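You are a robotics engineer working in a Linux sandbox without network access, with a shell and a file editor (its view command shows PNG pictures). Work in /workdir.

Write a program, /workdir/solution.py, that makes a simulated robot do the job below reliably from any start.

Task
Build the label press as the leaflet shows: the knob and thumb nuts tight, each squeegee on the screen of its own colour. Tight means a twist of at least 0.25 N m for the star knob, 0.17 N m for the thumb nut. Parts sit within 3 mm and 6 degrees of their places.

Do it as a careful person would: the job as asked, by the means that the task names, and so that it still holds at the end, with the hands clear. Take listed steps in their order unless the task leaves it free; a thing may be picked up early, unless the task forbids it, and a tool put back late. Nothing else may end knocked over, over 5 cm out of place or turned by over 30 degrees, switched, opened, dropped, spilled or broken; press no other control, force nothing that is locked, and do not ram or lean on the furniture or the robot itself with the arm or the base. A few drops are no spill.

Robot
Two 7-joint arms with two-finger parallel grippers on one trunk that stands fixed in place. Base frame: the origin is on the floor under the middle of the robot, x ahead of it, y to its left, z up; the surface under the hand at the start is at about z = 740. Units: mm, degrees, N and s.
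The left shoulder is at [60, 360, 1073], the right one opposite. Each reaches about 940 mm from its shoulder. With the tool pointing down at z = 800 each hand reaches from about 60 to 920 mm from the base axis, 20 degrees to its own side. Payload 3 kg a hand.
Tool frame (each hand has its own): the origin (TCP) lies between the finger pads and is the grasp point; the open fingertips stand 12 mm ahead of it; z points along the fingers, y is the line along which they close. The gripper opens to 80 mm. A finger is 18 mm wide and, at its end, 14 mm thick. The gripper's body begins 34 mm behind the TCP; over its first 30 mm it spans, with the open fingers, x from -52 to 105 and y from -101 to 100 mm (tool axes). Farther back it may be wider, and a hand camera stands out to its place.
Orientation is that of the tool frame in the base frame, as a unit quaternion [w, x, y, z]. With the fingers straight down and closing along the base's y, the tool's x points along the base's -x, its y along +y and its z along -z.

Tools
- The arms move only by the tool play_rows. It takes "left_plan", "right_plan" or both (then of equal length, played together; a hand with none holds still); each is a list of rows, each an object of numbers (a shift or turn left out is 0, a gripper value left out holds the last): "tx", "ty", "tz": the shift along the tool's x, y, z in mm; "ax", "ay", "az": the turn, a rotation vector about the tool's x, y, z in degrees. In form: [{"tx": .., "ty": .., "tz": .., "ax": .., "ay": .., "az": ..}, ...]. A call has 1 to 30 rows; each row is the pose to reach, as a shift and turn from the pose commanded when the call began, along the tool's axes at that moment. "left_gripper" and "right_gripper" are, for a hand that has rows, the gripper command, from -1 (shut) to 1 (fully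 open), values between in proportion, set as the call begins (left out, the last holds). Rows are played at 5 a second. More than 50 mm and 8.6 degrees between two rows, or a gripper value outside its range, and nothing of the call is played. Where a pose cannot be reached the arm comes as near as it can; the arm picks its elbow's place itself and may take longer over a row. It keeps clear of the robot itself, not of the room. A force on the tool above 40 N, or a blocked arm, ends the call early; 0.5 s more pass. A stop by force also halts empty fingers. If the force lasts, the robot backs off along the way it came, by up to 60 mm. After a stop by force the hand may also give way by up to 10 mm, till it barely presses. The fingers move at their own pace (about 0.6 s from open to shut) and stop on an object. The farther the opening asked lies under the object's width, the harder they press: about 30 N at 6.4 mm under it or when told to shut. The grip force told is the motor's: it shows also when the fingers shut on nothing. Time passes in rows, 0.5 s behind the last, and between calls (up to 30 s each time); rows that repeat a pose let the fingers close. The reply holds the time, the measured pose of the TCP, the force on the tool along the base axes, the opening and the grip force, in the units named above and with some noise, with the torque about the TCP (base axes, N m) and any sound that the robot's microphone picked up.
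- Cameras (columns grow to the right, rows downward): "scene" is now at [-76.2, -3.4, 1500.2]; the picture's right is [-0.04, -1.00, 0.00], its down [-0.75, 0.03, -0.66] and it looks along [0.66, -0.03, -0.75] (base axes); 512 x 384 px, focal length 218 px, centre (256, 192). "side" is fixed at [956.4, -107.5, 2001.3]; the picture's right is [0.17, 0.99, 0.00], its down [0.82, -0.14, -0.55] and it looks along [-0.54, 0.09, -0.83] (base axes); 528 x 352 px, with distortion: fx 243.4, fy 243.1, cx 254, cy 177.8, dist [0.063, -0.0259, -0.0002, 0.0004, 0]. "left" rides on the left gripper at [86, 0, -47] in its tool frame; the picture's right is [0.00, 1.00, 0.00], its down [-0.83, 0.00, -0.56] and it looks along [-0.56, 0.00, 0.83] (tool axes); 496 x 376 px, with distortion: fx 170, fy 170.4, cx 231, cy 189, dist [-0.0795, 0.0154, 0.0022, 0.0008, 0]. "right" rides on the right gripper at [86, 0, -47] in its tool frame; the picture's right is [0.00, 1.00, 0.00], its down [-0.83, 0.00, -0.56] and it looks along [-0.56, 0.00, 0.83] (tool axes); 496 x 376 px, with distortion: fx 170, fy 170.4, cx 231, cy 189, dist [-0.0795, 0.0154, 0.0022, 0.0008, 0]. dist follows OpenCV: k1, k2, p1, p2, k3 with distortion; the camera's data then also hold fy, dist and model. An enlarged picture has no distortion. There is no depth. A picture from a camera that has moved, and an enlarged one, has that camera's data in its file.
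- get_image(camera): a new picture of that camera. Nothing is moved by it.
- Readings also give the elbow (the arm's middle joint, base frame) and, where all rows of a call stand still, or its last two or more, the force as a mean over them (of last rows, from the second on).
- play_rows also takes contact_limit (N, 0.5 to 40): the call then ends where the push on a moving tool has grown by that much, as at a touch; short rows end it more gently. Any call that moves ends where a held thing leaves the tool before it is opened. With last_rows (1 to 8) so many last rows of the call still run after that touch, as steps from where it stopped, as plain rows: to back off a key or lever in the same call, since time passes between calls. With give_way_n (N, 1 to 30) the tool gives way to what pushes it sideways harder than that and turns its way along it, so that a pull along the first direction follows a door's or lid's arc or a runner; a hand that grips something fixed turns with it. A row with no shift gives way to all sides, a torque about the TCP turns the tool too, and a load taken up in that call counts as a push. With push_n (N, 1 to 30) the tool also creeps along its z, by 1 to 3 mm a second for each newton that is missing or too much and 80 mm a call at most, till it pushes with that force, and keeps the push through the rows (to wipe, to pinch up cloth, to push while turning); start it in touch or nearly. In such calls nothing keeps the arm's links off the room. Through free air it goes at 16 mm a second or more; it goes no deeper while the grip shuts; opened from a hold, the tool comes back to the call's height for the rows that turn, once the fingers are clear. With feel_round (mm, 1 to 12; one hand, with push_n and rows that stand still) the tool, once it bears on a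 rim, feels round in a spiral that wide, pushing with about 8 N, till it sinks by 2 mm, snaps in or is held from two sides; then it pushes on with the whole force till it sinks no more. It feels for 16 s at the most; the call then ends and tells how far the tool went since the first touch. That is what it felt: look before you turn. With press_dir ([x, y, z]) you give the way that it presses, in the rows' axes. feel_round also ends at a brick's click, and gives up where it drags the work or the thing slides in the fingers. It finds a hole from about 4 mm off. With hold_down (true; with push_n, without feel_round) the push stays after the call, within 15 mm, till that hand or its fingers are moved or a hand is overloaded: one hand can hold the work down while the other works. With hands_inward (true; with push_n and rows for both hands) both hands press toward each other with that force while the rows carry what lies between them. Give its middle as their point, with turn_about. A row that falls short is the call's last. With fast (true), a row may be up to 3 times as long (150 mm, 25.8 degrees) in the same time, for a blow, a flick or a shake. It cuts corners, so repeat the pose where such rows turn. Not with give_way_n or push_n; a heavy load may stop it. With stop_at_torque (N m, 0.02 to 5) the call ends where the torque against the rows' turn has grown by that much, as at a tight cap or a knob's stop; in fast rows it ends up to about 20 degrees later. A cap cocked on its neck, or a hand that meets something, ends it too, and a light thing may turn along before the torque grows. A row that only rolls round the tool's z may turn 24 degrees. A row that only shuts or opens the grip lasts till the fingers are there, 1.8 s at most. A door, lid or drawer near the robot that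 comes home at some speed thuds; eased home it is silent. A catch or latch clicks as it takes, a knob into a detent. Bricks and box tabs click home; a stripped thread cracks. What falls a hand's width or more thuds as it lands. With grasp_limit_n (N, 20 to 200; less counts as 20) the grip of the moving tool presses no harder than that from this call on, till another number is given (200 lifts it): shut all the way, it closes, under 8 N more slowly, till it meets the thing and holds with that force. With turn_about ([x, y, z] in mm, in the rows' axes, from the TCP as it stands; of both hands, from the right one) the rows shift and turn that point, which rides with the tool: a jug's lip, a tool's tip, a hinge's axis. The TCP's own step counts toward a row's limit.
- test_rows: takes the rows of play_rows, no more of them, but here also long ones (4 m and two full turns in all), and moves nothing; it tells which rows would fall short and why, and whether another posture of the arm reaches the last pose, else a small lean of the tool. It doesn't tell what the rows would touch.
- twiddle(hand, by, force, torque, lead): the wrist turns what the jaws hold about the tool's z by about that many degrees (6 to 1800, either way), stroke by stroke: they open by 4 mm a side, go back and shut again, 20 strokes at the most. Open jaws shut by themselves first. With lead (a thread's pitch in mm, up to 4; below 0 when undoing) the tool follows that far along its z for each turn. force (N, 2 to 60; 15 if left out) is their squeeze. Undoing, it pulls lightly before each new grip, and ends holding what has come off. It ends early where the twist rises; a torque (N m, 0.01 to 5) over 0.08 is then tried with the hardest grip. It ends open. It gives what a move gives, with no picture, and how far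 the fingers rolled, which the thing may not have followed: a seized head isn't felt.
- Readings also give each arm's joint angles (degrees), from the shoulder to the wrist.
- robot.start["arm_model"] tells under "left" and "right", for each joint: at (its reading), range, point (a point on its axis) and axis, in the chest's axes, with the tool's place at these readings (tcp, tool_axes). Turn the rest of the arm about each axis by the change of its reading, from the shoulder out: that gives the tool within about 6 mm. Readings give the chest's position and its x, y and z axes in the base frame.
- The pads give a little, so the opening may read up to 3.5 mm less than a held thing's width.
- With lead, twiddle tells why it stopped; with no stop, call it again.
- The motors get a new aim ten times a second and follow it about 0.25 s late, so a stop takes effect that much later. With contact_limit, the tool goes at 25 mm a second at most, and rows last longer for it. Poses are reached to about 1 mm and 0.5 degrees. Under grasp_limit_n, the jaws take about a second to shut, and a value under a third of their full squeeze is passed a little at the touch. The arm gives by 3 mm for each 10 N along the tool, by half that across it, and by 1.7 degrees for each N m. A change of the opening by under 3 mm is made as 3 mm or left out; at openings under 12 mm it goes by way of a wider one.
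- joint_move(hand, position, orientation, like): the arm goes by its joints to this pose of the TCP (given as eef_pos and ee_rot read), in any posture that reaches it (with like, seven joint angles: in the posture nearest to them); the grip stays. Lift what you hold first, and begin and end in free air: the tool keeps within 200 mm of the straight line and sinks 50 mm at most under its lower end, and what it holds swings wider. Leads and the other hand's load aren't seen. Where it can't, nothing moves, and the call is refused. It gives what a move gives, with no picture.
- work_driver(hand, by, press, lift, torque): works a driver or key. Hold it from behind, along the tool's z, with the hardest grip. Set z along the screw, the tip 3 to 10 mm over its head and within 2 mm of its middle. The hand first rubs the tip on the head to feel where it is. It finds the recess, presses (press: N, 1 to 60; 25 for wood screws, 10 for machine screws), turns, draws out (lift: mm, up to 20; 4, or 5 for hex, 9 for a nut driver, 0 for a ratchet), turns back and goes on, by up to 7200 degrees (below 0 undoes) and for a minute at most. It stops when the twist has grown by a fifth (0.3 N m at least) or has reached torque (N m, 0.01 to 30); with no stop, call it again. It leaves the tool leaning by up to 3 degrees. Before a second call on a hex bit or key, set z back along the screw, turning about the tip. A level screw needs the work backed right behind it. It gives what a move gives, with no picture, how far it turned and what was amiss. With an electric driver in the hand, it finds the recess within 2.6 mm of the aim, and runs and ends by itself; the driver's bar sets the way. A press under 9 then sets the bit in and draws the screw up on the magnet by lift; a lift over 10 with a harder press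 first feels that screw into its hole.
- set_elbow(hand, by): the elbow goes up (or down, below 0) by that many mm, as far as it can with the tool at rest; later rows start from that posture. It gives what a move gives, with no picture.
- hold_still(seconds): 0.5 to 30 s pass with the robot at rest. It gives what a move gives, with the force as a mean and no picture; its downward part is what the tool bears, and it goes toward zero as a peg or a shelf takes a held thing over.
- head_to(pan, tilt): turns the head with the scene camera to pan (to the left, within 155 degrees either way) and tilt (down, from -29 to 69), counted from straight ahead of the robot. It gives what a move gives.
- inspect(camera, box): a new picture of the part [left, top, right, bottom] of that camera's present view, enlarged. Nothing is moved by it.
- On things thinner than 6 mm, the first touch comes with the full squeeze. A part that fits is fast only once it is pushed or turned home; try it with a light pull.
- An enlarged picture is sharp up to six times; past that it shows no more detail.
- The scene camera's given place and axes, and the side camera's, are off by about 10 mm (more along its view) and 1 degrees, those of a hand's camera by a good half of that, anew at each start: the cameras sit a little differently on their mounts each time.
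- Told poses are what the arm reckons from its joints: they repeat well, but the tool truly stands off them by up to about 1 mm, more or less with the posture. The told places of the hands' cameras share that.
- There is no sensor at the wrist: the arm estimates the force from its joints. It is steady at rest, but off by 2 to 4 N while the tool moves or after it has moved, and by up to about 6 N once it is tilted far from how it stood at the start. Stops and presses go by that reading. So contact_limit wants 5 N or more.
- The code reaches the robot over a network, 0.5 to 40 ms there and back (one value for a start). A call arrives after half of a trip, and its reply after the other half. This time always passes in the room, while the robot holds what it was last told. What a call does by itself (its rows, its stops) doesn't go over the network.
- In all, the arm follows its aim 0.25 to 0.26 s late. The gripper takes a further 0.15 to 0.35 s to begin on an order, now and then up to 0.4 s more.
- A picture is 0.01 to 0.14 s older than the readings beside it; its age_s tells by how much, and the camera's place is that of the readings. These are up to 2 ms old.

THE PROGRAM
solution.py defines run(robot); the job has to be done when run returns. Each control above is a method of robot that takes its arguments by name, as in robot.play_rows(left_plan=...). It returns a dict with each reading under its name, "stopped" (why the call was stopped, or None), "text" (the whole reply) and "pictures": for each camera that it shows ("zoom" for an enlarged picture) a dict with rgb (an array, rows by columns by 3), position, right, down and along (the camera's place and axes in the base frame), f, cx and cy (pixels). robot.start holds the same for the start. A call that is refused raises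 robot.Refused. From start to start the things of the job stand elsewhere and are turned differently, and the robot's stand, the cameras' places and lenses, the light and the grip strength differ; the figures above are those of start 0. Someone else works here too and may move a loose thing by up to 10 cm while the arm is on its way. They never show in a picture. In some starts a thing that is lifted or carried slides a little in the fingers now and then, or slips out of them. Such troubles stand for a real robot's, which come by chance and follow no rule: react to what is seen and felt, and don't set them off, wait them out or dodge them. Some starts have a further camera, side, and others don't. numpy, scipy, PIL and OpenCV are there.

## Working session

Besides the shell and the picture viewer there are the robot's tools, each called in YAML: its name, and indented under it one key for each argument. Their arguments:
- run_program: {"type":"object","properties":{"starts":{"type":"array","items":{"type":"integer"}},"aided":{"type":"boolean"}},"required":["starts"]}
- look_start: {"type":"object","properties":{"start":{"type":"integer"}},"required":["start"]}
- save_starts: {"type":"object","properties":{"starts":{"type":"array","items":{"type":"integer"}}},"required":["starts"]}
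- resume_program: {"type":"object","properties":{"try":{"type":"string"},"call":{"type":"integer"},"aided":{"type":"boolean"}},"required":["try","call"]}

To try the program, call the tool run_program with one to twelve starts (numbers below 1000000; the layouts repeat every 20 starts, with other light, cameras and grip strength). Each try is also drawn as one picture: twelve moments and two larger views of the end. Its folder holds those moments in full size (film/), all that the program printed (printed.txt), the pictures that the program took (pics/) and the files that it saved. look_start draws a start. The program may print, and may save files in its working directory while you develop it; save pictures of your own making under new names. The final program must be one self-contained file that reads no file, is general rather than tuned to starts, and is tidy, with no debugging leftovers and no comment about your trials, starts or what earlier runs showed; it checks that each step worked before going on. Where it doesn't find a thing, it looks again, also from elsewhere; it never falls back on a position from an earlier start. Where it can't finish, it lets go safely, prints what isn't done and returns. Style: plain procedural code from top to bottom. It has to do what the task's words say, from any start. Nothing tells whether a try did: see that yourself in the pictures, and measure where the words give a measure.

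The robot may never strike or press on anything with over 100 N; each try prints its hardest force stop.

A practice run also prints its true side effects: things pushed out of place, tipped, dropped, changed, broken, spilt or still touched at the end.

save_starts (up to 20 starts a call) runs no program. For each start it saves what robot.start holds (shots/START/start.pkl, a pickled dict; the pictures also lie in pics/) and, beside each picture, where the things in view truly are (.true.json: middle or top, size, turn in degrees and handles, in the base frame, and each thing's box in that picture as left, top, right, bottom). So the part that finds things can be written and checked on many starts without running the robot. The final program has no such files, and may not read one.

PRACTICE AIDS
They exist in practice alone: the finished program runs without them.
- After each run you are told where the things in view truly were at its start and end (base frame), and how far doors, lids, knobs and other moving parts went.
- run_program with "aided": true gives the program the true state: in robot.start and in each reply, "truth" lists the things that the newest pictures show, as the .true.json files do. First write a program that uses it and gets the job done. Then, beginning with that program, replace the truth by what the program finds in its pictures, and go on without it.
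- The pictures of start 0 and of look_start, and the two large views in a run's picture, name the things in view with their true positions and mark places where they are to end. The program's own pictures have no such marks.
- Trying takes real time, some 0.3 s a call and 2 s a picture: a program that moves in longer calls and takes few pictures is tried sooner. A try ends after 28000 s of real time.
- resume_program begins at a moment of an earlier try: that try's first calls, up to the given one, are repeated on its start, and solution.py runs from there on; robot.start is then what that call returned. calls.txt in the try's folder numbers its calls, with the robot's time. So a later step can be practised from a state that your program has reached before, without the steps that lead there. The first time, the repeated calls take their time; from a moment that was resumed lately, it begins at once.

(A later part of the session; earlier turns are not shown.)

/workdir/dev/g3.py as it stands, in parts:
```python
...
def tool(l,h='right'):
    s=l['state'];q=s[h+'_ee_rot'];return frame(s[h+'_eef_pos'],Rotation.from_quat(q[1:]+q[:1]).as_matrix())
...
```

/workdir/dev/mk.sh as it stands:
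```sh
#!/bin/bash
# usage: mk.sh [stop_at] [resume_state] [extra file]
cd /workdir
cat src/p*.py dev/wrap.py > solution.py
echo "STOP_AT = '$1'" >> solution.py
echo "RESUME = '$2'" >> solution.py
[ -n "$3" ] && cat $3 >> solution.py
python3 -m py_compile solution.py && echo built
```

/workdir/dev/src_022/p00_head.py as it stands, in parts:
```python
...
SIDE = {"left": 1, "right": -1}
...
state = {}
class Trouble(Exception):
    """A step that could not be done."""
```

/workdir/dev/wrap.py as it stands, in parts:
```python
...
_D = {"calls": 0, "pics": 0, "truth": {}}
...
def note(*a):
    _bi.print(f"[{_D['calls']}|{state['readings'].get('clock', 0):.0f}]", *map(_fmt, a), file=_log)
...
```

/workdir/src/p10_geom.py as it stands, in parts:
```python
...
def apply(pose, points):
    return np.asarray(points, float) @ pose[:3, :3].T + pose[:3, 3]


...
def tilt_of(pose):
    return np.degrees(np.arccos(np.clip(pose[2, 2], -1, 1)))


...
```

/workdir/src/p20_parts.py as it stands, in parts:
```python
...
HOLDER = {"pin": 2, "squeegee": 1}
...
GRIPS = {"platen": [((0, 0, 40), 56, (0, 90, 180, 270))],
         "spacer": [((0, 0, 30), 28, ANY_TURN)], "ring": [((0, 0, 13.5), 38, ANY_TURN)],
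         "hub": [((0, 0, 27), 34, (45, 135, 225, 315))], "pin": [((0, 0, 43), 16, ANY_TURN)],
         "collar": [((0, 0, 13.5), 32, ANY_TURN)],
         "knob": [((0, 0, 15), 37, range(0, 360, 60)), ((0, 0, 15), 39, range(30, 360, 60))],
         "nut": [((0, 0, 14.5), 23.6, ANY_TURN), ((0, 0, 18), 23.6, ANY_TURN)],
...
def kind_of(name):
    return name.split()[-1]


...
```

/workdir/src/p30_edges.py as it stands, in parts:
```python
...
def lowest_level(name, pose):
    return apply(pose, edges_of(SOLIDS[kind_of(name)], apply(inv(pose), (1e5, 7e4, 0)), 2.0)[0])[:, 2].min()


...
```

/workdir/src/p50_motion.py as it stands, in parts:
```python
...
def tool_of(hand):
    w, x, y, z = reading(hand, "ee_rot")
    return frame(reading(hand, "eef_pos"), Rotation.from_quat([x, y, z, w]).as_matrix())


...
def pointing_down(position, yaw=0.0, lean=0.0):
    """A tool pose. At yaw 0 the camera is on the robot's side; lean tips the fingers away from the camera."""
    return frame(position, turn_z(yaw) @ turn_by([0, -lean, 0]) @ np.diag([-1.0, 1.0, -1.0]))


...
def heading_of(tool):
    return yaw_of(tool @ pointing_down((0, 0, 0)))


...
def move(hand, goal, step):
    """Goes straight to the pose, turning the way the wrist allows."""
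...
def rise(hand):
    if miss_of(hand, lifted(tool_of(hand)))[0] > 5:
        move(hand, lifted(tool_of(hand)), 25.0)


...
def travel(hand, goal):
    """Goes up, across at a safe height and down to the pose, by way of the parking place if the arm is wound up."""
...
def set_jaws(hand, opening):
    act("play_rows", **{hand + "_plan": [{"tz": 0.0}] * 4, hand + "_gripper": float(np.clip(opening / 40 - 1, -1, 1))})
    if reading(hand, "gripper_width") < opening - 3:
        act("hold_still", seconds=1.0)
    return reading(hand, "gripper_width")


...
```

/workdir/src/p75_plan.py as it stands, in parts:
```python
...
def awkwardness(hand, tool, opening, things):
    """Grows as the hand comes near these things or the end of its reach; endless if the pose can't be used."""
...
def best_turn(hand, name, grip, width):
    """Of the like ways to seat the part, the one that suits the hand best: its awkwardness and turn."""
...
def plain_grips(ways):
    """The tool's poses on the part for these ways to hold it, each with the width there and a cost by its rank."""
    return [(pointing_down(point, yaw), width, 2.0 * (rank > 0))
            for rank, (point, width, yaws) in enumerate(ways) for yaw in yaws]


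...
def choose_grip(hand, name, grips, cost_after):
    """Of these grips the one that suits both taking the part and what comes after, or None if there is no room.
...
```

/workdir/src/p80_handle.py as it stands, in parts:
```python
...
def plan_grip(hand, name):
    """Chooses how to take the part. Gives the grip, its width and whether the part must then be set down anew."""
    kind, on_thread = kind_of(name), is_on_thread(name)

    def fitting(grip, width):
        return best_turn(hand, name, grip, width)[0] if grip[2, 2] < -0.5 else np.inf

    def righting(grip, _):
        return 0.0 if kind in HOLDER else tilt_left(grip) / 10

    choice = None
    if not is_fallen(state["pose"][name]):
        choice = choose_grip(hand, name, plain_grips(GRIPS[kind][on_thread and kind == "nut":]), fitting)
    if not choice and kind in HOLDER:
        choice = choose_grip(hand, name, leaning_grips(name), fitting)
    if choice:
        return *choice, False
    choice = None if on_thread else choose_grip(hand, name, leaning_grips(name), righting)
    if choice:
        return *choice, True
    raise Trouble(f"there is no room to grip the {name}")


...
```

```bash
cd /workdir; python3 - <<'EOF'
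p='src/p80_handle.py'; s=open(p).read()
s=s.replace('''        return best_turn(hand, name, grip, width)[0] if grip[2, 2] < -0.5 else np.inf
''','''        lean = 180 - tilt_of(grip)
        return best_turn(hand, name, grip, width)[0] + lean / 20 if lean < 62 else np.inf
''')
s=s.replace('''        choice = choose_grip(hand, name, plain_grips(GRIPS[kind][on_thread and kind == "nut":]), fitting)
''','''        ways = GRIPS[kind][1:] if on_thread and kind == "nut" else GRIPS[kind]
        choice = choose_grip(hand, name, plain_grips(ways), fitting)
''')
open(p,'w').write(s)
EOF
cd dev; (timeout 550 python3 f2.py 021_start20 > f2a.txt 2>&1 &) ; timeout 550 python3 f2.py 021_start24 > f2b.txt 2>&1; sleep 8; tail -n +7 f2a.txt; tail -n +7 f2b.txt
```

```text
20 pin 90  | pick 50 z765 insert 40 1s
20 pin 90  | pick 5 z763 set 5 tilt 90 fall 0.0 | pick 50 z765 insert 40 4s
20 knob 90  | pick 30 z767 set 50 tilt 10 fall 0.0 | pick 0 z764 insert 0 2s
20 knob 90  | pick 50 z767 set 30 tilt 10 fall 0.9 | pick 0 z764 insert 0 2s
20 knob 180  | pick 50 z764 set 30 tilt 100 fall 0.0 | pick 50 z767 set 30 tilt 10 fall 0.9 | pick 0 z764 insert 0 7s
20 knob 180  | pick 50 z764 set 30 tilt 100 fall 0.0 | pick 50 z767 set 30 tilt 10 fall 0.9 | pick 0 z764 insert 0 6s
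20 red nut 90  | pick 20 z765 set 50 tilt 20 fall 0.0 | pick 0 z764 insert 0 4s
20 red nut 90  | pick 30 z767 set 50 tilt 10 fall 0.0 | pick 0 z764 insert 0 4s
20 red nut 180  | pick 50 z765 set 25 tilt 105 fall 0.4 | pick 50 z765 set 30 tilt 10 fall 1.4 | pick 0 z764 insert 0 10s
20 red nut 180  | pick 50 z765 set 25 tilt 105 fall 0.4 | pick 50 z765 set 30 tilt 10 fall 1.4 | pick 0 z764 insert 0 11s
20 black nut 90  | pick 15 z764 set 50 tilt 25 fall -0.0 | pick 0 z764 insert 0 4s
20 black nut 90  | pick 30 z767 set 50 tilt 10 fall 0.0 | pick 0 z764 insert 0 4s
20 black nut 180  | pick 50 z765 set 25 tilt 105 fall 0.4 | pick 50 z765 set 30 tilt 10 fall 1.4 | pick 0 z764 insert 0 10s
20 black nut 180  | pick 50 z765 set 25 tilt 105 fall 0.4 | pick 50 z765 set 30 tilt 10 fall 1.4 | pick 0 z764 insert 0 10s
20 red squeegee 90  | pick 0 z762 set 0 tilt 90 fall 0.0 | pick 0 z762 set 0 tilt 90 fall 0.0 | pick 0 z762 set 0 tilt 90 fall 0.0 | pick 0 z762 set 0 tilt 90 fall 0.0 | pick 0 z762 set 0 tilt 90 fall 0.0 ENDLESS 14s
20 red squeegee 90  | pick 0 z762 set 0 tilt 90 fall 0.0 | pick 0 z762 set 0 tilt 90 fall 0.0 | pick 0 z762 set 0 tilt 90 fall 0.0 | pick 0 z762 set 0 tilt 90 fall 0.0 | pick 0 z762 set 0 tilt 90 fall 0.0 ENDLESS 14s
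20 red squeegee 106  | pick 1 z762 set 15 tilt 90 fall 2.2 | pick 0 z762 set 0 tilt 90 fall 0.0 | pick 0 z762 set 0 tilt 90 fall 0.0 | pick 0 z762 set 0 tilt 90 fall 0.0 | pick 0 z762 set 0 tilt 90 fall 0.0 ENDLESS 15s
20 red squeegee 106  | pick 1 z762 set 15 tilt 90 fall 2.2 | pick 0 z762 set 0 tilt 90 fall 0.0 | pick 0 z762 set 0 tilt 90 fall 0.0 | pick 0 z762 set 0 tilt 90 fall 0.0 | pick 0 z762 set 0 tilt 90 fall 0.0 ENDLESS 15s
20 blue squeegee 90  | pick 50 z765 insert 40 0s
20 blue squeegee 90  NO GRIP 1s
20 blue squeegee 106  | pick 49 z765 set 50 tilt 105 fall 0.0 | pick 51 z765 insert 55 3s
20 blue squeegee 106  | pick 51 z765 insert 55 0s
24 pin 90  | pick 15 z764 set 15 tilt 90 fall 0.0 | pick 50 z765 insert 40 4s
24 pin 90  | pick 35 z765 insert 55 1s
24 knob 90  | pick 30 z767 set 50 tilt 10 fall 0.0 | pick 0 z764 insert 0 2s
24 knob 90  | pick 50 z767 set 30 tilt 10 fall 0.9 | pick 0 z764 insert 0 2s
24 knob 180  | pick 50 z764 set 30 tilt 100 fall 0.0 | pick 50 z767 set 30 tilt 10 fall 0.9 | pick 0 z764 insert 0 6s
24 knob 180  | pick 50 z764 set 30 tilt 100 fall 0.0 | pick 50 z767 set 30 tilt 10 fall 0.9 | pick 0 z764 insert 0 7s
24 red nut 90  | pick 30 z767 set 50 tilt 10 fall 0.0 | pick 0 z764 insert 0 4s
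24 red nut 90  | pick 30 z767 set 50 tilt 10 fall 0.0 | pick 0 z764 insert 0 4s
24 red nut 180  | pick 50 z765 set 25 tilt 105 fall 0.4 | pick 50 z765 set 30 tilt 10 fall 0.0 | pick 0 z764 insert 0 10s
24 red nut 180  | pick 50 z765 set 25 tilt 105 fall 0.4 | pick 50 z765 set 30 tilt 10 fall 0.0 | pick 0 z764 insert 0 10s
24 black nut 90  | pick 50 z765 set 30 tilt 10 fall 0.0 | pick 0 z764 insert 0 4s
24 black nut 90  | pick 20 z765 set 50 tilt 20 fall 0.0 | pick 0 z764 insert 0 4s
24 black nut 180  | pick 50 z765 set 25 tilt 105 fall 0.4 | pick 50 z765 set 30 tilt 10 fall 0.0 | pick 0 z764 insert 0 10s
24 black nut 180  | pick 50 z765 set 25 tilt 105 fall 0.4 | pick 50 z765 set 30 tilt 10 fall 0.0 | pick 0 z764 insert 0 10s
24 red squeegee 90  | pick 0 z762 set 0 tilt 90 fall 0.0 | pick 0 z762 set 0 tilt 90 fall 0.0 | pick 0 z762 set 0 tilt 90 fall 0.0 | pick 0 z762 set 0 tilt 90 fall 0.0 | pick 0 z762 set 0 tilt 90 fall 0.0 ENDLESS 14s
24 red squeegee 90  | pick 5 z763 set 5 tilt 90 fall 0.0 | pick 0 z762 set 0 tilt 90 fall 0.0 | pick 0 z762 set 0 tilt 90 fall 0.0 | pick 0 z762 set 0 tilt 90 fall 0.0 | pick 0 z762 set 0 tilt 90 fall 0.0 ENDLESS 14s
24 red squeegee 106  | pick 1 z762 set 15 tilt 90 fall 2.2 | pick 0 z762 set 0 tilt 90 fall 0.0 | pick 0 z762 set 0 tilt 90 fall 0.0 | pick 0 z762 set 0 tilt 90 fall 0.0 | pick 0 z762 set 0 tilt 90 fall 0.0 ENDLESS 14s
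24 red squeegee 106  | pick 31 z765 set 15 tilt 90 fall 0.0 | pick 0 z762 set 0 tilt 90 fall 0.0 | pick 0 z762 set 0 tilt 90 fall 0.0 | pick 0 z762 set 0 tilt 90 fall 0.0 | pick 0 z762 set 0 tilt 90 fall 0.0 ENDLESS 15s
24 blue squeegee 90  | pick 50 z765 insert 40 1s
24 blue squeegee 90  NO GRIP 1s
24 blue squeegee 106  | pick 1 z762 set 15 tilt 90 fall 2.1 | pick 50 z765 insert 40 4s
24 blue squeegee 106  | pick 51 z765 insert 55 0s
```

```bash
cd /workdir; cat > dev/topple.py <<'EOF'
_lift = lift
_dropped = set()
def lift(hand, name):
    _lift(hand, name)
    rng = np.random.default_rng(_D["seed"])
    victims = ["knob", "red nut", "blue nut", rng.choice(["platen", "spacer"]), rng.choice(["pin", "blue squeegee", "black squeegee", "yellow squeegee"])]
    if name in victims and name not in _dropped:
        _dropped.add(name)
        rng = np.random.default_rng(_D["seed"] + len(_dropped)); T = tool_of(hand)
        lean = rng.uniform(55, 95); spot = T[:3, 3].copy(); spot[2] = 840
        if kind_of(name) in HOLDER: spot[1] += 35 * SIDE[hand] if name != "pin" else 0; spot[0] += 30 * (name == "pin")
        opts = [pointing_down(spot, yaw, -lean) for yaw in range(0, 360, 15)]
        P = min(opts, key=lambda p: awkwardness(hand, p, 60, state["pose"]) + 3 * (apply(p, (0, 0, -200))[0] > 680))
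        travel(hand, P); set_jaws(hand, 80); state["held"] = None
        note("DEV DROP", name, lean, P)
        rise(hand); move(hand, pointing_down(tool_of(hand)[:3, 3], heading_of(P)), 25)
        raise Trouble("dev drop")
_plan_grip = plan_grip
def plan_grip(hand, name):
    r = _plan_grip(hand, name); P = state["pose"][name]
    note("PLAN", name, "tilt", round(tilt_of(P)), "low", round(lowest_level(name, P), 1), "lean", round(180 - tilt_of(P @ r[0])), "set down" if r[2] else "direct")
    return r
_set_down = set_down
def set_down(hand, tool):
    n = state["held"]; _set_down(hand, tool)
    note("SETDOWN", n, "tilt", round(tilt_of(state["pose"][n])), "short", tool_of(hand)[2, 3] - tool[2, 3])
EOF
dev/mk.sh "" "" dev/topple.py
```

```text
built
```

run_program:
  starts: [41,43,46,49]
  aided: true

```text
start 41: the program ran to its end; ended at 1535 s after 989 calls; force stops 0; side effects: none; picture: runs/023_start41/film.png
truly, at the start (base frame, mm): press base middle [674.0, -4.0, 793.0], turned -75.0 degrees; label platen middle [718.0, -407.0, 771.0], turned -90.0 degrees; spacer tube middle [627.0, -416.0, 764.0], turned -90.0 degrees; brass ring middle [544.0, -195.0, 754.0], turned -90.0 degrees; white collar middle [544.0, -265.0, 753.0], turned -90.0 degrees; cross hub middle [672.0, -261.0, 764.0], turned -90.0 degrees; lock pin middle [547.0, -415.0, 774.0], turned -90.0 degrees; black label screen middle [695.0, 423.0, 762.0], turned -91.0 degrees; black label squeegee middle [648.0, 210.0, 769.0], turned -1.0 degrees; red label screen middle [693.0, 305.0, 762.0], turned -91.0 degrees; red label squeegee middle [728.0, 209.0, 769.0], turned -1.0 degrees; yellow label screen middle [529.0, 426.0, 762.0], turned -91.0 degrees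; yellow label squeegee middle [488.0, 213.0, 769.0], turned -1.0 degrees; blue label screen middle [527.0, 308.0, 762.0], turned -91.0 degrees; blue label squeegee middle [568.0, 211.0, 769.0], turned -1.0 degrees; star knob middle [538.0, -340.0, 759.0], turned -90.0 degrees
truly, at the end (base frame, mm): press base middle [527.0, -7.0, 793.0], turned -83.0 degrees; label platen middle [454.0, -16.0, 775.0], turned -83.0 degrees; spacer tube middle [577.0, -1.0, 768.0], turned -53.0 degrees; brass ring middle [577.0, -1.0, 788.0], turned -93.0 degrees; white collar middle [544.0, -265.0, 753.0], turned -90.0 degrees; cross hub middle [577.0, -1.0, 808.0], turned -84.0 degrees; lock pin middle [553.0, -40.0, 817.0], turned -128.0 degrees; black label screen middle [695.0, 423.0, 762.0], turned -91.0 degrees; black label squeegee middle [648.0, 210.0, 769.0], turned -1.0 degrees; red label screen middle [693.0, 305.0, 762.0], turned -91.0 degrees; red label squeegee middle [728.0, 209.0, 769.0], turned -1.0 degrees; yellow label screen middle [529.0, 426.0, 762.0], turned -91.0 degrees; yellow label squeegee middle [488.0, 213.0, 769.0], turned -1.0 degrees; blue label screen middle [527.0, 308.0, 762.0], turned -91.0 degrees; blue label squeegee middle [568.0, 211.0, 769.0], turned -1.0 degrees; star knob middle [538.0, -340.0, 759.0], turned -90.0 degrees
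Stopped: the pin could not be fitted
Not done: pin, collar, knob, red screen, yellow screen, black screen, blue screen, red nut, yellow nut, black nut, blue nut, red squeegee, yellow sque

start 43: the program ran to its end; ended at 855 s after 520 calls; force stops 0; side effects: none; picture: runs/023_start43/film.png
truly, at the start (base frame, mm): press base middle [604.0, 9.0, 793.0], turned -83.0 degrees; label platen middle [730.0, -422.0, 771.0], turned -92.0 degrees; spacer tube middle [640.0, -429.0, 764.0], turned -92.0 degrees; brass ring middle [562.0, -206.0, 754.0], turned -92.0 degrees; white collar middle [560.0, -276.0, 753.0], turned -92.0 degrees; cross hub middle [688.0, -276.0, 764.0], turned -92.0 degrees; lock pin middle [560.0, -427.0, 774.0], turned -92.0 degrees; black label screen middle [724.0, 450.0, 762.0], turned -90.0 degrees; black label squeegee middle [680.0, 236.0, 769.0], turned 0.0 degrees; red label screen middle [723.0, 332.0, 762.0], turned -90.0 degrees; red label squeegee middle [760.0, 235.0, 769.0], turned 0.0 degrees; yellow label screen middle [558.0, 451.0, 762.0], turned -90.0 degrees; yellow label squeegee middle [520.0, 237.0, 769.0], turned 0.0 degrees; blue label screen middle [557.0, 333.0, 762.0], turned -90.0 degrees; blue label squeegee middle [600.0, 236.0, 769.0], turned 0.0 degrees; star knob middle [552.0, -351.0, 759.0], turned -92.0 degrees
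truly, at the end (base frame, mm): press base middle [532.0, -3.0, 793.0], turned -80.0 degrees; label platen middle [460.0, -16.0, 775.0], turned -79.0 degrees; spacer tube middle [695.0, -600.0, 753.0], turned 39.0 degrees; brass ring middle [562.0, -207.0, 754.0], turned -92.0 degrees; white collar middle [560.0, -277.0, 753.0], turned -92.0 degrees; cross hub middle [688.0, -276.0, 764.0], turned -92.0 degrees; lock pin middle [560.0, -427.0, 774.0], turned -92.0 degrees; black label screen middle [724.0, 450.0, 762.0], turned -90.0 degrees; black label squeegee middle [680.0, 236.0, 769.0], turned 0.0 degrees; red label screen middle [723.0, 332.0, 762.0], turned -90.0 degrees; red label squeegee middle [760.0, 235.0, 769.0], turned 0.0 degrees; yellow label screen middle [558.0, 451.0, 762.0], turned -90.0 degrees; yellow label squeegee middle [520.0, 237.0, 769.0], turned 0.0 degrees; blue label screen middle [557.0, 333.0, 762.0], turned -90.0 degrees; blue label squeegee middle [600.0, 236.0, 769.0], turned 0.0 degrees; star knob middle [553.0, -351.0, 759.0], turned -92.0 degrees
Stopped: the spacer could not be fitted
Not done: spacer, ring, hub, pin, collar, knob, red screen, yellow screen, black screen, blue screen, red nut, yellow nut, black nut, blue nut, red sq

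start 46: the program ran to its end; ended at 2816 s after 1610 calls; force stops 0; side effects: none; picture: runs/023_start46/film.png
truly, at the start (base frame, mm): press base middle [621.0, 47.0, 793.0], turned -72.0 degrees; label platen middle [721.0, -434.0, 771.0], turned -89.0 degrees; spacer tube middle [632.0, -447.0, 764.0], turned -89.0 degrees; brass ring middle [541.0, -229.0, 754.0], turned -89.0 degrees; white collar middle [543.0, -299.0, 753.0], turned -89.0 degrees; cross hub middle [671.0, -291.0, 764.0], turned -89.0 degrees; lock pin middle [552.0, -449.0, 774.0], turned -89.0 degrees; black label screen middle [706.0, 449.0, 762.0], turned -94.0 degrees; black label squeegee middle [648.0, 239.0, 769.0], turned -4.0 degrees; red label screen middle [698.0, 331.0, 762.0], turned -94.0 degrees; red label squeegee middle [728.0, 233.0, 769.0], turned -4.0 degrees; yellow label screen middle [540.0, 460.0, 762.0], turned -94.0 degrees; yellow label squeegee middle [489.0, 250.0, 769.0], turned -4.0 degrees; blue label screen middle [532.0, 343.0, 762.0], turned -94.0 degrees; blue label squeegee middle [569.0, 244.0, 769.0], turned -4.0 degrees; star knob middle [540.0, -374.0, 759.0], turned -89.0 degrees
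truly, at the end (base frame, mm): press base middle [526.0, 0.0, 793.0], turned -73.0 degrees; label platen middle [456.0, -21.0, 775.0], turned -73.0 degrees; spacer tube middle [574.0, 15.0, 768.0], turned -41.0 degrees; brass ring middle [575.0, 14.0, 788.0], turned -78.0 degrees; white collar middle [574.0, 15.0, 827.0], turned -39.0 degrees; cross hub middle [574.0, 14.0, 808.0], turned -74.0 degrees; lock pin middle [550.0, -29.0, 796.0], turned -43.0 degrees; black label screen middle [482.0, -12.0, 814.0], turned -74.0 degrees; black label squeegee middle [648.0, 239.0, 769.0], turned -4.0 degrees; red label screen middle [601.0, -78.0, 814.0], turned 16.0 degrees; red label squeegee middle [728.0, 233.0, 769.0], turned -4.0 degrees; yellow label screen middle [666.0, 40.0, 814.0], turned 106.0 degrees; yellow label squeegee middle [489.0, 250.0, 769.0], turned -4.0 degrees; blue label screen middle [548.0, 106.0, 814.0], turned -164.0 degrees; blue label squeegee middle [569.0, 244.0, 769.0], turned -4.0 degrees; star knob middle [574.0, 15.0, 841.0], turned 58.0 degrees
Stopped: the blue nut could not be fitted
Not done: blue nut, red squeegee, yellow squeegee, black squeegee, blue squeegee

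start 49: the program ran to its end; ended at 2150 s after 1258 calls; force stops 0; side effects: none; picture: runs/023_start49/film.png
truly, at the start (base frame, mm): press base middle [593.0, -15.0, 793.0], turned -103.0 degrees; label platen middle [720.0, -437.0, 771.0], turned -94.0 degrees; spacer tube middle [629.0, -441.0, 764.0], turned -94.0 degrees; brass ring middle [560.0, -216.0, 754.0], turned -94.0 degrees; white collar middle [555.0, -285.0, 753.0], turned -94.0 degrees; cross hub middle [683.0, -289.0, 764.0], turned -94.0 degrees; lock pin middle [550.0, -435.0, 774.0], turned -94.0 degrees; black label screen middle [717.0, 415.0, 762.0], turned -92.0 degrees; black label squeegee middle [667.0, 202.0, 769.0], turned -2.0 degrees; red label screen middle [713.0, 297.0, 762.0], turned -92.0 degrees; red label squeegee middle [747.0, 200.0, 769.0], turned -2.0 degrees; yellow label screen middle [551.0, 420.0, 762.0], turned -92.0 degrees; yellow label squeegee middle [507.0, 207.0, 769.0], turned -2.0 degrees; blue label screen middle [547.0, 302.0, 762.0], turned -92.0 degrees; blue label squeegee middle [587.0, 205.0, 769.0], turned -2.0 degrees; star knob middle [545.0, -360.0, 759.0], turned -94.0 degrees
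truly, at the end (base frame, mm): press base middle [528.0, -17.0, 793.0], turned -83.0 degrees; label platen middle [454.0, -25.0, 775.0], turned -84.0 degrees; spacer tube middle [577.0, -11.0, 768.0], turned 59.0 degrees; brass ring middle [578.0, -11.0, 788.0], turned -90.0 degrees; white collar middle [577.0, -10.0, 827.0], turned -55.0 degrees; cross hub middle [577.0, -10.0, 808.0], turned -83.0 degrees; lock pin middle [546.0, -50.0, 796.0], turned -87.0 degrees; black label screen middle [717.0, 415.0, 762.0], turned -92.0 degrees; black label squeegee middle [667.0, 202.0, 769.0], turned -2.0 degrees; red label screen middle [713.0, 297.0, 762.0], turned -92.0 degrees; red label squeegee middle [747.0, 200.0, 769.0], turned -2.0 degrees; yellow label screen middle [551.0, 420.0, 762.0], turned -92.0 degrees; yellow label squeegee middle [507.0, 207.0, 769.0], turned -2.0 degrees; blue label screen middle [547.0, 302.0, 762.0], turned -92.0 degrees; blue label squeegee middle [587.0, 205.0, 769.0], turned -2.0 degrees; star knob middle [724.0, -437.0, 759.0], turned -118.0 degrees
Stopped: the knob could not be fitted
Not done: knob, red screen, yellow screen, black screen, blue screen, red nut, yellow nut, black nut, blue nut, red squeegee, yellow squeegee, black s
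```

```bash
cd /workdir; f(){ sed -n "/== state $2/,\$p" runs/023_start$1/log.txt | grep -E "PRINT|DEV|PLAN|SETDOWN|locate|engaged|height|FEEL|REFUSED|== state|SOUND" | cut -c1-150 | head -${3:-40}; }; f 41 pin 45; echo ------; f 43 spacer 30
```

```text
[459|753] == state pin
[459|753] PLAN pin tilt 0 low 750.90 lean 0 direct
[479|786] DEV DROP pin 74.09 <577.30 -415.40 840.00 | 54.78 -94.88 41.35>
[481|789] PRINT pin: dev drop
[490|803] locate pin True <578.74 -411.51 756.95 | -77.53 45.70 -0.81>
[499|815] locate pin True <578.85 -412.08 757.58 | -94.88 -25.21 -69.39>
[499|815] PLAN pin tilt 90 low 749.50 lean 50 direct
[529|860] engaged? pin 26.55 [ 0.  -1.   2.7]
[530|860] height pin sup 0.58 <-0.71 -0.55 9.84 | -0.03 0.86 0.00>
[535|866] height pin sup 0.56 <0.45 0.28 21.03 | 0.58 -1.10 0.00>
[539|870] height pin sup 0.38 None
[543|877] height pin sup 0.42 None
[543|877] PLAN pin tilt 0 low 794.10 lean 0 direct
[551|889] PRINT pin: the pin is not where it was
[557|897] height pin sup 0.34 None
[561|901] height pin sup 0.43 None
[565|907] height pin sup 0.36 None
[571|915] locate pin False <545.56 -40.32 772.91 | 0.04 0.06 -84.04>
[577|925] locate pin True <559.59 3.19 808.96 | -17.10 118.46 -118.46>
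[586|937] locate pin False <559.59 3.19 808.96 | -17.10 118.46 -118.46>
[592|945] locate pin False <559.59 3.19 808.96 | -17.10 118.46 -118.46>
[598|955] locate pin True <598.85 -2.15 808.98 | -47.44 -95.68 95.68>
[607|969] locate pin False <598.85 -2.15 808.98 | -47.44 -95.68 95.68>
[613|977] locate pin False <598.85 -2.15 808.98 | -47.44 -95.68 95.68>
[613|977] PRINT pin: the pin was not found
[618|985] height pin sup 0.39 None
[622|988] height pin sup 0.46 None
[626|995] height pin sup 0.42 None
[632|1003] locate pin False <545.46 -40.71 772.89 | 0.03 0.05 -84.06>
[638|1012] locate pin False <545.46 -40.71 772.89 | 0.03 0.05 -84.06>
[644|1022] locate pin False <545.46 -40.71 772.89 | 0.03 0.05 -84.06>
[650|1032] locate pin True <594.40 -3.08 808.95 | -18.12 -98.12 75.91>
[659|1044] locate pin False <594.40 -3.08 808.95 | -18.12 -98.12 75.91>
[665|1052] locate pin True <515.31 -7.53 808.93 | -74.82 92.67 -117.66>
[674|1064] locate pin False <515.31 -7.53 808.93 | -74.82 92.67 -117.66>
[674|1064] PRINT pin: the pin was not found
[679|1071] height pin sup 0.34 None
[683|1075] height pin sup 0.44 None
[688|1086] height pin sup 0.38 None
[695|1100] locate pin False <545.17 -40.46 773.04 | 0.01 0.03 -84.10>
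[701|1110] locate pin False <545.17 -40.46 773.04 | 0.01 0.03 -84.10>
[707|1119] locate pin False <545.17 -40.46 773.04 | 0.01 0.03 -84.10>
[713|1129] locate pin True <531.58 -48.62 808.95 | 27.59 93.46 67.14>
[722|1141] locate pin False <531.58 -48.62 808.95 | 27.59 93.46 67.14>
[728|1149] locate pin False <531.58 -48.62 808.95 | 27.59 93.46 67.14>
------
[271|472] == state spacer
[271|472] PLAN spacer tilt 0 low 748.90 lean 0 direct
[293|505] DEV DROP spacer 93.59 <638.80 -429.50 840.00 | 66.63 -66.63 70.94>
[295|509] PRINT spacer: dev drop
[304|523] locate spacer True <685.92 -588.37 753.97 | 74.54 50.55 6.51>
[313|536] locate spacer True <704.81 -611.71 752.04 | -89.78 76.49 115.82>
[313|536] PLAN spacer tilt 90 low 738.00 lean 50 set down
[330|563] PRINT spacer: something is in the way at the spacer
[340|580] locate spacer True <704.26 -612.02 753.95 | -88.91 76.85 115.42>
[349|592] locate spacer True <704.64 -611.72 752.74 | 8.18 -102.36 -84.20>
[349|592] PLAN spacer tilt 90 low 738.60 lean 30 set down
[361|608] PRINT spacer: something is in the way at the spacer
[371|623] locate spacer True <704.27 -612.13 753.95 | -17.34 -94.78 -62.41>
[380|635] locate spacer True <704.68 -611.59 752.33 | -74.26 -51.09 7.11>
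[380|635] PLAN spacer tilt 90 low 738.30 lean 50 set down
[395|659] PRINT spacer: something is in the way at the spacer
[405|676] locate spacer True <685.82 -587.87 753.95 | -68.42 103.26 -123.63>
[414|689] locate spacer True <704.59 -611.64 752.66 | -98.26 17.97 76.03>
[414|689] PLAN spacer tilt 90 low 738.60 lean 30 set down
[426|705] PRINT spacer: something is in the way at the spacer
[436|720] locate spacer True <685.51 -588.40 753.95 | 18.82 94.79 -63.69>
[445|732] locate spacer True <704.86 -611.64 751.91 | 8.26 -102.03 -84.29>
[445|732] PLAN spacer tilt 90 low 737.90 lean 50 set down
[452|747] PRINT spacer: the right hand was stopped in row 4 (right hand): the arm was blocked (forearm on something outside); the commanded pose is no
[462|763] locate spacer True <685.92 -588.43 753.95 | 94.28 7.21 53.39>
[471|775] locate spacer True <704.69 -611.76 752.28 | -98.16 18.05 75.97>
[471|775] PLAN spacer tilt 90 low 738.30 lean 30 set down
[483|792] PRINT spacer: something is in the way at the spacer
[493|807] locate spacer True <685.67 -588.24 753.96 | 18.04 94.79 -63.02>
[502|819] locate spacer True <704.82 -611.73 752.49 | 69.82 -101.10 -122.44>
```

```bash
cd /workdir; f(){ sed -n "/== state $2/,\$p" runs/023_start$1/log.txt | grep -E "PRINT|DEV|PLAN|SETDOWN|locate|engaged|height|FEEL|REFUSED|== state|SOUND" | cut -c1-150 | head -${3:-40}; }; f 49 knob 40; echo ------; f 46 knob 22;  f 46 "red nut" 70
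```

```text
[515|834] == state knob
[515|834] PLAN knob tilt 0 low 749.30 lean 0 direct
[535|863] DEV DROP knob 84.79 <545.10 -360.50 840.00 | 61.36 -79.97 56.02>
[537|867] PRINT knob: dev drop
[546|880] locate knob True <552.54 -331.50 768.47 | -165.77 70.14 0.00>
[555|895] locate knob True <552.03 -331.95 769.88 | -22.26 178.31 -0.00>
[555|895] PLAN knob tilt 180 low 750.00 lean 50 set down
[578|939] SETDOWN knob tilt 100 short 2.61
[587|953] locate knob True <720.78 -449.66 766.86 | -52.51 90.70 90.82>
[596|967] locate knob True <720.75 -450.03 769.54 | -53.13 89.50 90.00>
[596|967] PLAN knob tilt 90 low 751.60 lean 50 set down
[619|1008] SETDOWN knob tilt 10 short 0.81
[628|1019] locate knob True <724.98 -437.87 749.01 | 0.00 0.00 56.32>
[637|1033] locate knob False <724.98 -437.87 749.01 | 0.00 0.00 56.32>
[643|1044] locate knob True <724.14 -438.15 749.01 | -0.00 -0.00 58.70>
[654|1066] locate knob False <724.14 -438.15 749.01 | -0.00 -0.00 58.70>
[660|1078] locate knob True <723.71 -438.21 749.01 | 0.00 0.00 58.68>
[669|1092] locate knob False <723.71 -438.21 749.01 | 0.00 0.00 58.68>
[675|1104] locate knob True <723.75 -438.07 749.01 | 0.00 0.00 57.04>
[684|1119] locate knob False <723.75 -438.07 749.01 | 0.00 0.00 57.04>
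[690|1131] locate knob False <723.75 -438.07 749.01 | 0.00 0.00 57.04>
[690|1131] PRINT knob: the knob was not found
[699|1149] locate knob True <724.68 -437.46 748.99 | 0.00 0.00 58.10>
[708|1163] locate knob False <724.68 -437.46 748.99 | 0.00 0.00 58.10>
[714|1174] locate knob True <725.24 -437.50 749.01 | 0.00 0.00 57.92>
[723|1188] locate knob False <725.24 -437.50 749.01 | 0.00 0.00 57.92>
[729|1200] locate knob True <723.99 -437.98 749.02 | 0.00 0.00 60.06>
[738|1215] locate knob False <723.99 -437.98 749.02 | 0.00 0.00 60.06>
[744|1226] locate knob False <723.99 -437.98 749.02 | 0.00 0.00 60.06>
[750|1239] locate knob True <725.24 -437.85 749.01 | 0.00 0.00 59.90>
[759|1253] locate knob False <725.24 -437.85 749.01 | 0.00 0.00 59.90>
[759|1253] PRINT knob: the knob was not found
[768|1270] locate knob True <727.38 -434.57 740.03 | 0.00 0.00 59.89>
[777|1284] locate knob False <727.38 -434.57 740.03 | 0.00 0.00 59.89>
[783|1295] locate knob True <724.91 -437.87 749.01 | 0.00 0.00 59.30>
[794|1317] locate knob False <724.91 -437.87 749.01 | 0.00 0.00 59.30>
[800|1329] locate knob True <723.25 -437.84 749.02 | 0.00 0.00 59.40>
[809|1344] locate knob False <723.25 -437.84 749.02 | 0.00 0.00 59.40>
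[815|1356] locate knob True <740.67 -436.80 766.79 | -22.97 -87.94 24.07>
[824|1370] locate knob False <740.67 -436.80 766.79 | -22.97 -87.94 24.07>
------
[497|793] == state knob
[497|793] PLAN knob tilt 0 low 749.00 lean 0 direct
[521|824] DEV DROP knob 69.20 <538.10 -374.20 840.00 | 57.23 -99.13 39.48>
[523|828] PRINT knob: dev drop
[532|841] locate knob True <520.96 -397.11 749.03 | 0.00 0.00 -2.09>
[541|856] locate knob True <520.88 -397.19 748.89 | 0.00 0.00 -2.77>
[541|856] PLAN knob tilt 0 low 748.90 lean 0 direct
[569|894] engaged? knob 7.89 [ 3.  -0.2  2.8]
[588|1114] height knob sup 0.92 <-0.52 0.05 -0.19 | 0.40 -0.15 40.51>
[589|1118] == state red screen
[589|1118] PLAN red screen tilt 0 low 749.50 lean 0 direct
[618|1161] engaged? red screen -0.06 [-0.2 -1.   2.5]
[623|1167] height red screen sup 0.72 <0.33 -0.46 -0.43 | -0.20 0.25 -0.09>
[623|1167] == state yellow screen
[623|1167] PLAN yellow screen tilt 0 low 749.60 lean 0 direct
[652|1211] engaged? yellow screen 1.93 [-3.2  2.5  5.5]
[657|1217] height yellow screen sup 0.77 <-1.13 -0.25 -0.35 | -0.41 0.32 -0.23>
[657|1217] == state black screen
[657|1217] PLAN black screen tilt 0 low 749.60 lean 0 direct
[686|1262] engaged? black screen -0.07 [-1.8  1.6  5. ]
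[691|1267] height black screen sup 0.70 <-0.22 0.08 -0.02 | 0.14 0.78 -0.37>
[691|1267] == state blue screen
[727|1328] == state red nut
[727|1328] PLAN red nut tilt 0 low 749.00 lean 0 direct
[747|1355] DEV DROP red nut 64.96 <473.20 -445.80 840.00 | 30.01 -111.99 19.10>
[749|1358] PRINT red nut: dev drop
[758|1371] locate red nut True <456.30 -455.41 748.97 | 0.00 0.00 0.00>
[767|1384] locate red nut True <456.47 -455.92 748.36 | 0.00 0.00 0.00>
[767|1384] PLAN red nut tilt 0 low 748.40 lean 0 direct
[797|1425] engaged? red nut 5.94 [ 2.5 -0.1  2.2]
[885|1606] PRINT red nut: the red nut does not get tight
[891|1614] height red nut sup 0.76 <0.09 -0.30 0.08 | 1.77 -0.76 -0.00>
[891|1614] PLAN red nut tilt 0 low 811.40 lean 0 direct
[917|1652] height red nut sup 0.85 <-0.31 0.50 0.89 | 0.77 -0.76 -0.00>
[917|1652] == state yellow nut
[917|1652] PLAN yellow nut tilt 0 low 749.00 lean 0 direct
[945|1690] engaged? yellow nut 5.55 [3.4 0.8 2.2]
[1042|1874] height yellow nut sup 0.84 <0.16 -0.08 1.24 | 0.19 0.46 -0.00>
[1042|1874] == state black nut
[1042|1874] PLAN black nut tilt 0 low 749.00 lean 0 direct
[1059|1896] PRINT black nut: the right hand was stopped in row 4 (right hand): the held thing left the tool; the commanded pose is now the measured on
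[1068|1908] locate black nut True <453.48 -159.69 739.99 | 0.00 0.00 0.00>
[1077|1922] locate black nut True <453.45 -159.98 739.67 | 0.00 0.00 -0.01>
[1077|1922] PLAN black nut tilt 0 low 739.70 lean 0 direct
[1107|1966] engaged? black nut 5.77 [0.7 0.9 2.1]
[1185|2135] PRINT black nut: the black nut does not get tight
[1191|2143] height black nut sup 0.80 <0.16 0.39 0.04 | 0.55 1.04 -0.00>
[1191|2143] PLAN black nut tilt 0 low 811.20 lean 0 direct
[1296|2342] height black nut sup 0.78 <-0.55 -0.53 1.11 | 1.94 -0.04 -0.00>
[1296|2342] == state blue nut
[1296|2342] PLAN blue nut tilt 0 low 749.00 lean 0 direct
[1316|2370] DEV DROP blue nut 80.61 <470.20 -305.50 840.00 | 51.49 -89.19 43.68>
[1318|2374] PRINT blue nut: dev drop
[1327|2387] locate blue nut True <478.90 -288.39 748.95 | 0.00 0.00 -0.00>
[1336|2400] locate blue nut True <479.77 -288.07 764.83 | -155.16 -89.32 -0.01>
[1336|2400] PLAN blue nut tilt 179 low 748.70 lean 49 set down
[1360|2448] SETDOWN blue nut tilt 105 short 1.18
[1369|2460] locate blue nut True <467.50 -450.16 760.81 | -94.50 27.83 -71.35>
[1378|2472] locate blue nut True <467.14 -450.06 761.13 | -94.98 27.66 -70.87>
[1378|2472] PLAN blue nut tilt 90 low 749.20 lean 50 set down
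[1390|2492] PRINT blue nut: something is in the way at the blue nut
[1400|2507] locate blue nut True <467.73 -450.18 760.81 | -94.55 27.11 -70.75>
[1409|2519] locate blue nut True <467.40 -450.61 761.97 | -95.62 27.45 -70.25>
[1409|2519] PLAN blue nut tilt 91 low 749.90 lean 51 set down
[1421|2539] PRINT blue nut: something is in the way at the blue nut
[1431|2553] locate blue nut True <467.77 -450.21 760.80 | -94.58 26.52 -70.26>
[1440|2566] locate blue nut True <467.22 -450.55 761.85 | -95.11 27.71 -70.82>
[1440|2566] PLAN blue nut tilt 91 low 749.90 lean 51 set down
[1452|2586] PRINT blue nut: something is in the way at the blue nut
[1462|2601] locate blue nut True <467.52 -450.29 760.80 | -94.56 26.97 -70.63>
[1471|2614] locate blue nut True <467.47 -450.40 760.87 | -95.37 28.06 -70.92>
[1471|2614] PLAN blue nut tilt 91 low 748.80 lean 51 set down
[1483|2633] PRINT blue nut: something is in the way at the blue nut
[1493|2647] locate blue nut True <467.60 -450.25 760.80 | -94.54 27.30 -70.91>
[1502|2660] locate blue nut True <467.30 -450.46 760.96 | -95.61 27.43 -70.24>
[1502|2660] PLAN blue nut tilt 91 low 748.90 lean 51 set down
[1514|2680] PRINT blue nut: something is in the way at the blue nut
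[1524|2694] locate blue nut True <467.44 -450.16 760.80 | -94.57 26.73 -70.44>
[1533|2706] locate blue nut True <467.18 -450.36 760.93 | -95.46 28.01 -70.81>
[1533|2706] PLAN blue nut tilt 91 low 748.90 lean 31 set down
[1560|2747] SETDOWN blue nut tilt 30 short -0.45
[1569|2758] locate blue nut True <468.16 -448.66 748.97 | -0.00 0.00 -90.00>
[1578|2771] locate blue nut True <468.52 -449.04 748.69 | 0.00 0.00 -90.00>
[1578|2771] PLAN blue nut tilt 0 low 748.70 lean 0 direct
[1595|2796]   SOUND ['heard: thud']
[1595|2796] PRINT blue nut: the right hand was stopped in row 5 (right hand): the held thing left the tool; the commanded pose is now the measured one
[1596|2798] PRINT Stopped: the blue nut could not be fitted
[1604|2808] SETDOWN blue nut tilt 0 short -0.40
[1610|2816] PRINT Not done: blue nut, red squeegee, yellow squeegee, black squeegee, blue squeegee
```

```bash
cd /workdir; sed -n "/== state red nut/,\$p" runs/023_start46/log.txt | grep -E "roll|PRINT|== state|height" | cut -c1-130 | head -84
```

```text
[727|1328] == state red nut
[749|1358] PRINT red nut: dev drop
[799|1429]   roll 168 twist 0.00 grip 24.90 at [-0.32  0.33 20.33] F [ 1.5  3.5 -0.1]
[807|1442]   roll 240 twist 0.03 grip 24.90 at [-0.32  0.73 18.33] F [-2.9  1.3  2. ]
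[815|1455]   roll 241 twist -0.03 grip 25.00 at [-0.12  0.03 18.23] F [-0.4 -0.2  0.1]
[819|1464]   roll 240 twist -0.02 grip 24.80 at [-0.12 -0.17 18.33] F [-0.9 -0.6  0.1]
[823|1473]   roll 240 twist 0.04 grip 25.00 at [ 0.08 -0.07 18.63] F [1.1 1.3 0. ]
[831|1486]   roll 240 twist 0.11 grip 25.10 at [-0.12 -0.07 18.13] F [ 0.1 -0.7  0.2]
[835|1496]   roll 240 twist -0.01 grip 25.40 at [-0.22  0.13 18.23] F [0.3 0.5 0. ]
[839|1505]   roll 240 twist 0.09 grip 24.90 at [-0.02 -0.07 18.13] F [0.2 0.6 0.3]
[843|1514]   roll 240 twist 0.03 grip 25.30 at [-0.42  0.73 19.03] F [-2.9 -1.9  3.2]
[847|1524]   roll 240 twist -0.06 grip 25.10 at [-0.02  0.13 18.33] F [-0.2 -0.2  0.4]
[851|1533]   roll 240 twist 0.06 grip 25.00 at [-0.42  0.23 18.43] F [-1.5 -1.3 -0.5]
[855|1542]   roll 240 twist 0.06 grip 25.40 at [-0.12 -0.27 18.23] F [-2.9 -2.3  1. ]
[859|1552]   roll 240 twist 0.09 grip 25.00 at [-0.22 -0.07 18.43] F [-3.3 -3.2  3.2]
[863|1561]   roll 240 twist 0.18 grip 24.90 at [-0.32 -0.17 18.23] F [-1.6 -1.7  1.2]
[867|1570]   roll 240 twist 0.06 grip 25.20 at [-0.12 -0.07 18.13] F [-2.8 -1.4  0.3]
[875|1583]   roll 240 twist 0.09 grip 24.90 at [-0.62 -0.07 17.93] F [-2.9 -1.1  1.4]
[879|1592]   roll 240 twist 0.02 grip 24.80 at [-0.32 -0.47 18.33] F [ 0.5 -1.   0. ]
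[883|1602]   roll 240 twist 0.05 grip 25.20 at [-0.42 -0.17 18.23] F [-2.3 -3.1  3.2]
[885|1606] PRINT red nut: the red nut does not get tight
[891|1614] height red nut sup 0.76 <0.09 -0.30 0.08 | 1.77 -0.76 -0.00>
[906|1635]   roll 168 twist 0.16 grip 24.90 at [ 0.18 -1.37 17.53] F [3.1 0.5 0.2]
[912|1646]   roll 240 twist 0.12 grip 25.30 at [-0.32  0.13 18.63] F [-3.6 -3.3  0.4]
[917|1652] height red nut sup 0.85 <-0.31 0.50 0.89 | 0.77 -0.76 -0.00>
[917|1652] == state yellow nut
[947|1693]   roll 74 twist -0.06 grip 24.80 at [ 0.28  0.29 20.43] F [ 0.7 -0.5  2.1]
[957|1707]   roll 241 twist 0.06 grip 24.80 at [ 0.18  0.39 19.13] F [ 0.3 -0.4  1.9]
[965|1720]   roll 240 twist -0.02 grip 24.80 at [ 0.48 -0.11 18.43] F [-0.1 -0.2  0.1]
[969|1729]   roll 240 twist 0.04 grip 25.00 at [ 0.28  0.39 18.73] F [-1.  -0.6  2.4]
[973|1738]   roll 240 twist 0.00 grip 25.60 at [ 0.58 -0.11 18.73] F [-0.9 -0.2  1.9]
[983|1753]   roll 240 twist -0.04 grip 25.00 at [ 0.38 -0.01 18.23] F [-0.5  0.   1.2]
[989|1764]   roll 240 twist 0.04 grip 25.30 at [ 0.98 -0.81 18.53] F [2.9 0.1 0.4]
[993|1774]   roll 240 twist -0.03 grip 24.80 at [ 0.38 -0.31 18.13] F [5.6 0.2 0.2]
[997|1783]   roll 240 twist 0.07 grip 24.60 at [ 0.58 -0.61 18.33] F [ 1.6 -0.3  1.2]
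[1001|1792]   roll 240 twist 0.04 grip 25.20 at [-0.42  0.79 18.43] F [1.4 3.3 0.5]
[1009|1805]   roll 240 twist -0.03 grip 24.50 at [-0.02  0.39 18.63] F [-1.1  1.1  1.1]
[1013|1814]   roll 240 twist 0.01 grip 25.10 at [-0.02  0.29 18.53] F [-0.1  1.6  0.7]
[1017|1824]   roll 240 twist 0.01 grip 24.90 at [ 0.18  0.09 18.43] F [1.4 1.7 0. ]
[1021|1832]   roll 240 twist 0.03 grip 25.30 at [ 0.38 -0.01 18.83] F [1.2 0.9 0.3]
[1025|1842]   roll 240 twist 0.15 grip 25.30 at [ 0.28  0.09 18.73] F [1.  2.5 0.5]
[1029|1851]   roll 240 twist 0.00 grip 25.70 at [ 0.58 -0.41 18.53] F [-1.1  0.3  2.9]
[1033|1860]   roll 240 twist 0.15 grip 24.90 at [-0.02  0.19 18.53] F [0.4 1.3 0.9]
[1037|1870]   roll 240 twist 0.14 grip 25.40 at [ 0.08  0.09 18.63] F [0.5 0.7 2.7]
[1042|1874] height yellow nut sup 0.84 <0.16 -0.08 1.24 | 0.19 0.46 -0.00>
[1042|1874] == state black nut
[1059|1896] PRINT black nut: the right hand was stopped in row 4 (right hand): the held thing left the tool; the commanded pose is
[1109|1969]   roll 70 twist -0.04 grip 24.60 at [ 0.45 -0.28 20.23] F [-0.9 -1.2  3.3]
[1115|1980]   roll 240 twist -0.06 grip 25.00 at [ 0.25 -0.18 18.33] F [-0.4  0.7  2. ]
[1119|1989]   roll 240 twist -0.03 grip 25.20 at [ 0.25  0.12 17.83] F [-0.6 -0.5 -0.3]
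[1123|1998]   roll 240 twist 0.02 grip 24.90 at [ 0.25  0.02 17.93] F [-0.5 -1.1  0.8]
[1127|2007]   roll 240 twist 0.01 grip 24.30 at [ 0.15  0.12 17.83] F [0.  0.5 0. ]
[1131|2016]   roll 240 twist -0.13 grip 25.00 at [ 0.25 -0.28 18.53] F [-1.1  0.4  1.4]
[1137|2027]   roll 240 twist -0.04 grip 24.70 at [ 0.25  0.12 18.53] F [-0.4  0.4  0.1]
[1143|2038]   roll 240 twist 0.13 grip 24.80 at [ 0.05  0.32 18.23] F [-0.6  3.   0. ]
[1147|2047]   roll 240 twist -0.02 grip 25.30 at [-0.05  0.32 18.03] F [-0.8  0.6 -0.1]
[1151|2057]   roll 240 twist -0.04 grip 25.00 at [ 0.85 -0.78 18.43] F [ 0.1 -1.8  2.2]
[1155|2066]   roll 240 twist 0.03 grip 25.00 at [ 0.65 -0.98 18.03] F [ 1.2 -1.2 -0.3]
[1159|2075]   roll 240 twist 0.07 grip 24.10 at [ 0.35 -0.48 18.53] F [-0.7  0.7  0.1]
[1163|2085]   roll 240 twist 0.04 grip 24.50 at [ 0.35 -0.98 18.23] F [ 0.2 -0.8  0.2]
[1167|2094]   roll 240 twist 0.00 grip 25.20 at [ 0.45 -0.58 18.33] F [-1.4 -0.4  2.5]
[1171|2103]   roll 240 twist 0.05 grip 25.00 at [ 0.55 -0.68 18.53] F [-0.8 -0.1  3.2]
[1175|2112]   roll 240 twist -0.09 grip 24.80 at [ 0.85 -1.38 18.63] F [-0.1 -1.9  2.2]
[1179|2121]   roll 240 twist 0.08 grip 24.50 at [ 0.55 -0.98 18.13] F [-0.2  1.1 -0.1]
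[1183|2130]   roll 240 twist 0.01 grip 24.60 at [ 0.25 -0.88 18.23] F [0.3 0.7 0.1]
[1185|2135] PRINT black nut: the black nut does not get tight
[1191|2143] height black nut sup 0.80 <0.16 0.39 0.04 | 0.55 1.04 -0.00>
[1207|2166]   roll 40 twist 0.09 grip 24.70 at [ 0.15 -0.48 17.03] F [-0.3  0.3  3.1]
[1215|2179]   roll 240 twist 0.05 grip 24.10 at [-0.35  0.42 18.93] F [-2.5 -3.9  0.8]
[1219|2188]   roll 241 twist -0.02 grip 24.60 at [-0.55  0.12 19.13] F [-0.7 -2.  -0.3]
[1227|2201]   roll 240 twist -0.15 grip 25.00 at [-0.15 -0.28 18.33] F [-1.1 -1.3  3. ]
[1231|2211]   roll 240 twist -0.11 grip 24.80 at [-0.15 -0.18 18.43] F [-0.4  0.7  0.3]
[1235|2220]   roll 240 twist 0.11 grip 25.20 at [ 0.25 -0.68 18.13] F [0.3 0.  0.2]
[1239|2229]   roll 240 twist 0.03 grip 25.00 at [-0.45  0.22 18.13] F [0.2 0.5 2.3]
[1243|2238]   roll 240 twist 0.08 grip 24.60 at [-0.45 -0.28 18.23] F [-0.6  1.   0.3]
[1251|2251]   roll 241 twist 0.07 grip 24.90 at [-0.15 -0.08 18.33] F [-0.4 -0.9  2.2]
[1255|2260]   roll 240 twist 0.02 grip 24.60 at [ 0.35 -0.98 18.33] F [-2.  -3.1  1.9]
[1259|2269]   roll 240 twist 0.05 grip 24.70 at [ 0.05 -0.48 18.43] F [-0.1 -0.1  0.2]
[1263|2278]   roll 240 twist 0.09 grip 25.00 at [ 0.15 -0.78 18.13] F [ 0.2  0.1 -0.3]
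[1267|2288]   roll 240 twist 0.09 grip 25.30 at [-0.05 -0.68 18.33] F [ 0.  -1.1  0. ]
[1271|2297]   roll 240 twist 0.09 grip 24.60 at [-0.05 -0.68 18.33] F [-0.4 -2.3  1.7]
[1275|2306]   roll 240 twist 0.15 grip 24.60 at [ 0.25 -1.18 18.43] F [-0.9 -1.7  0.7]
[1279|2316]   roll 240 twist 0.06 grip 24.90 at [-0.05 -0.38 18.43] F [-1.4 -0.9  1.1]
[1283|2324]   roll 240 twist 0.13 grip 25.70 at [-0.15 -1.28 18.33] F [-2.  -3.   0.3]
```

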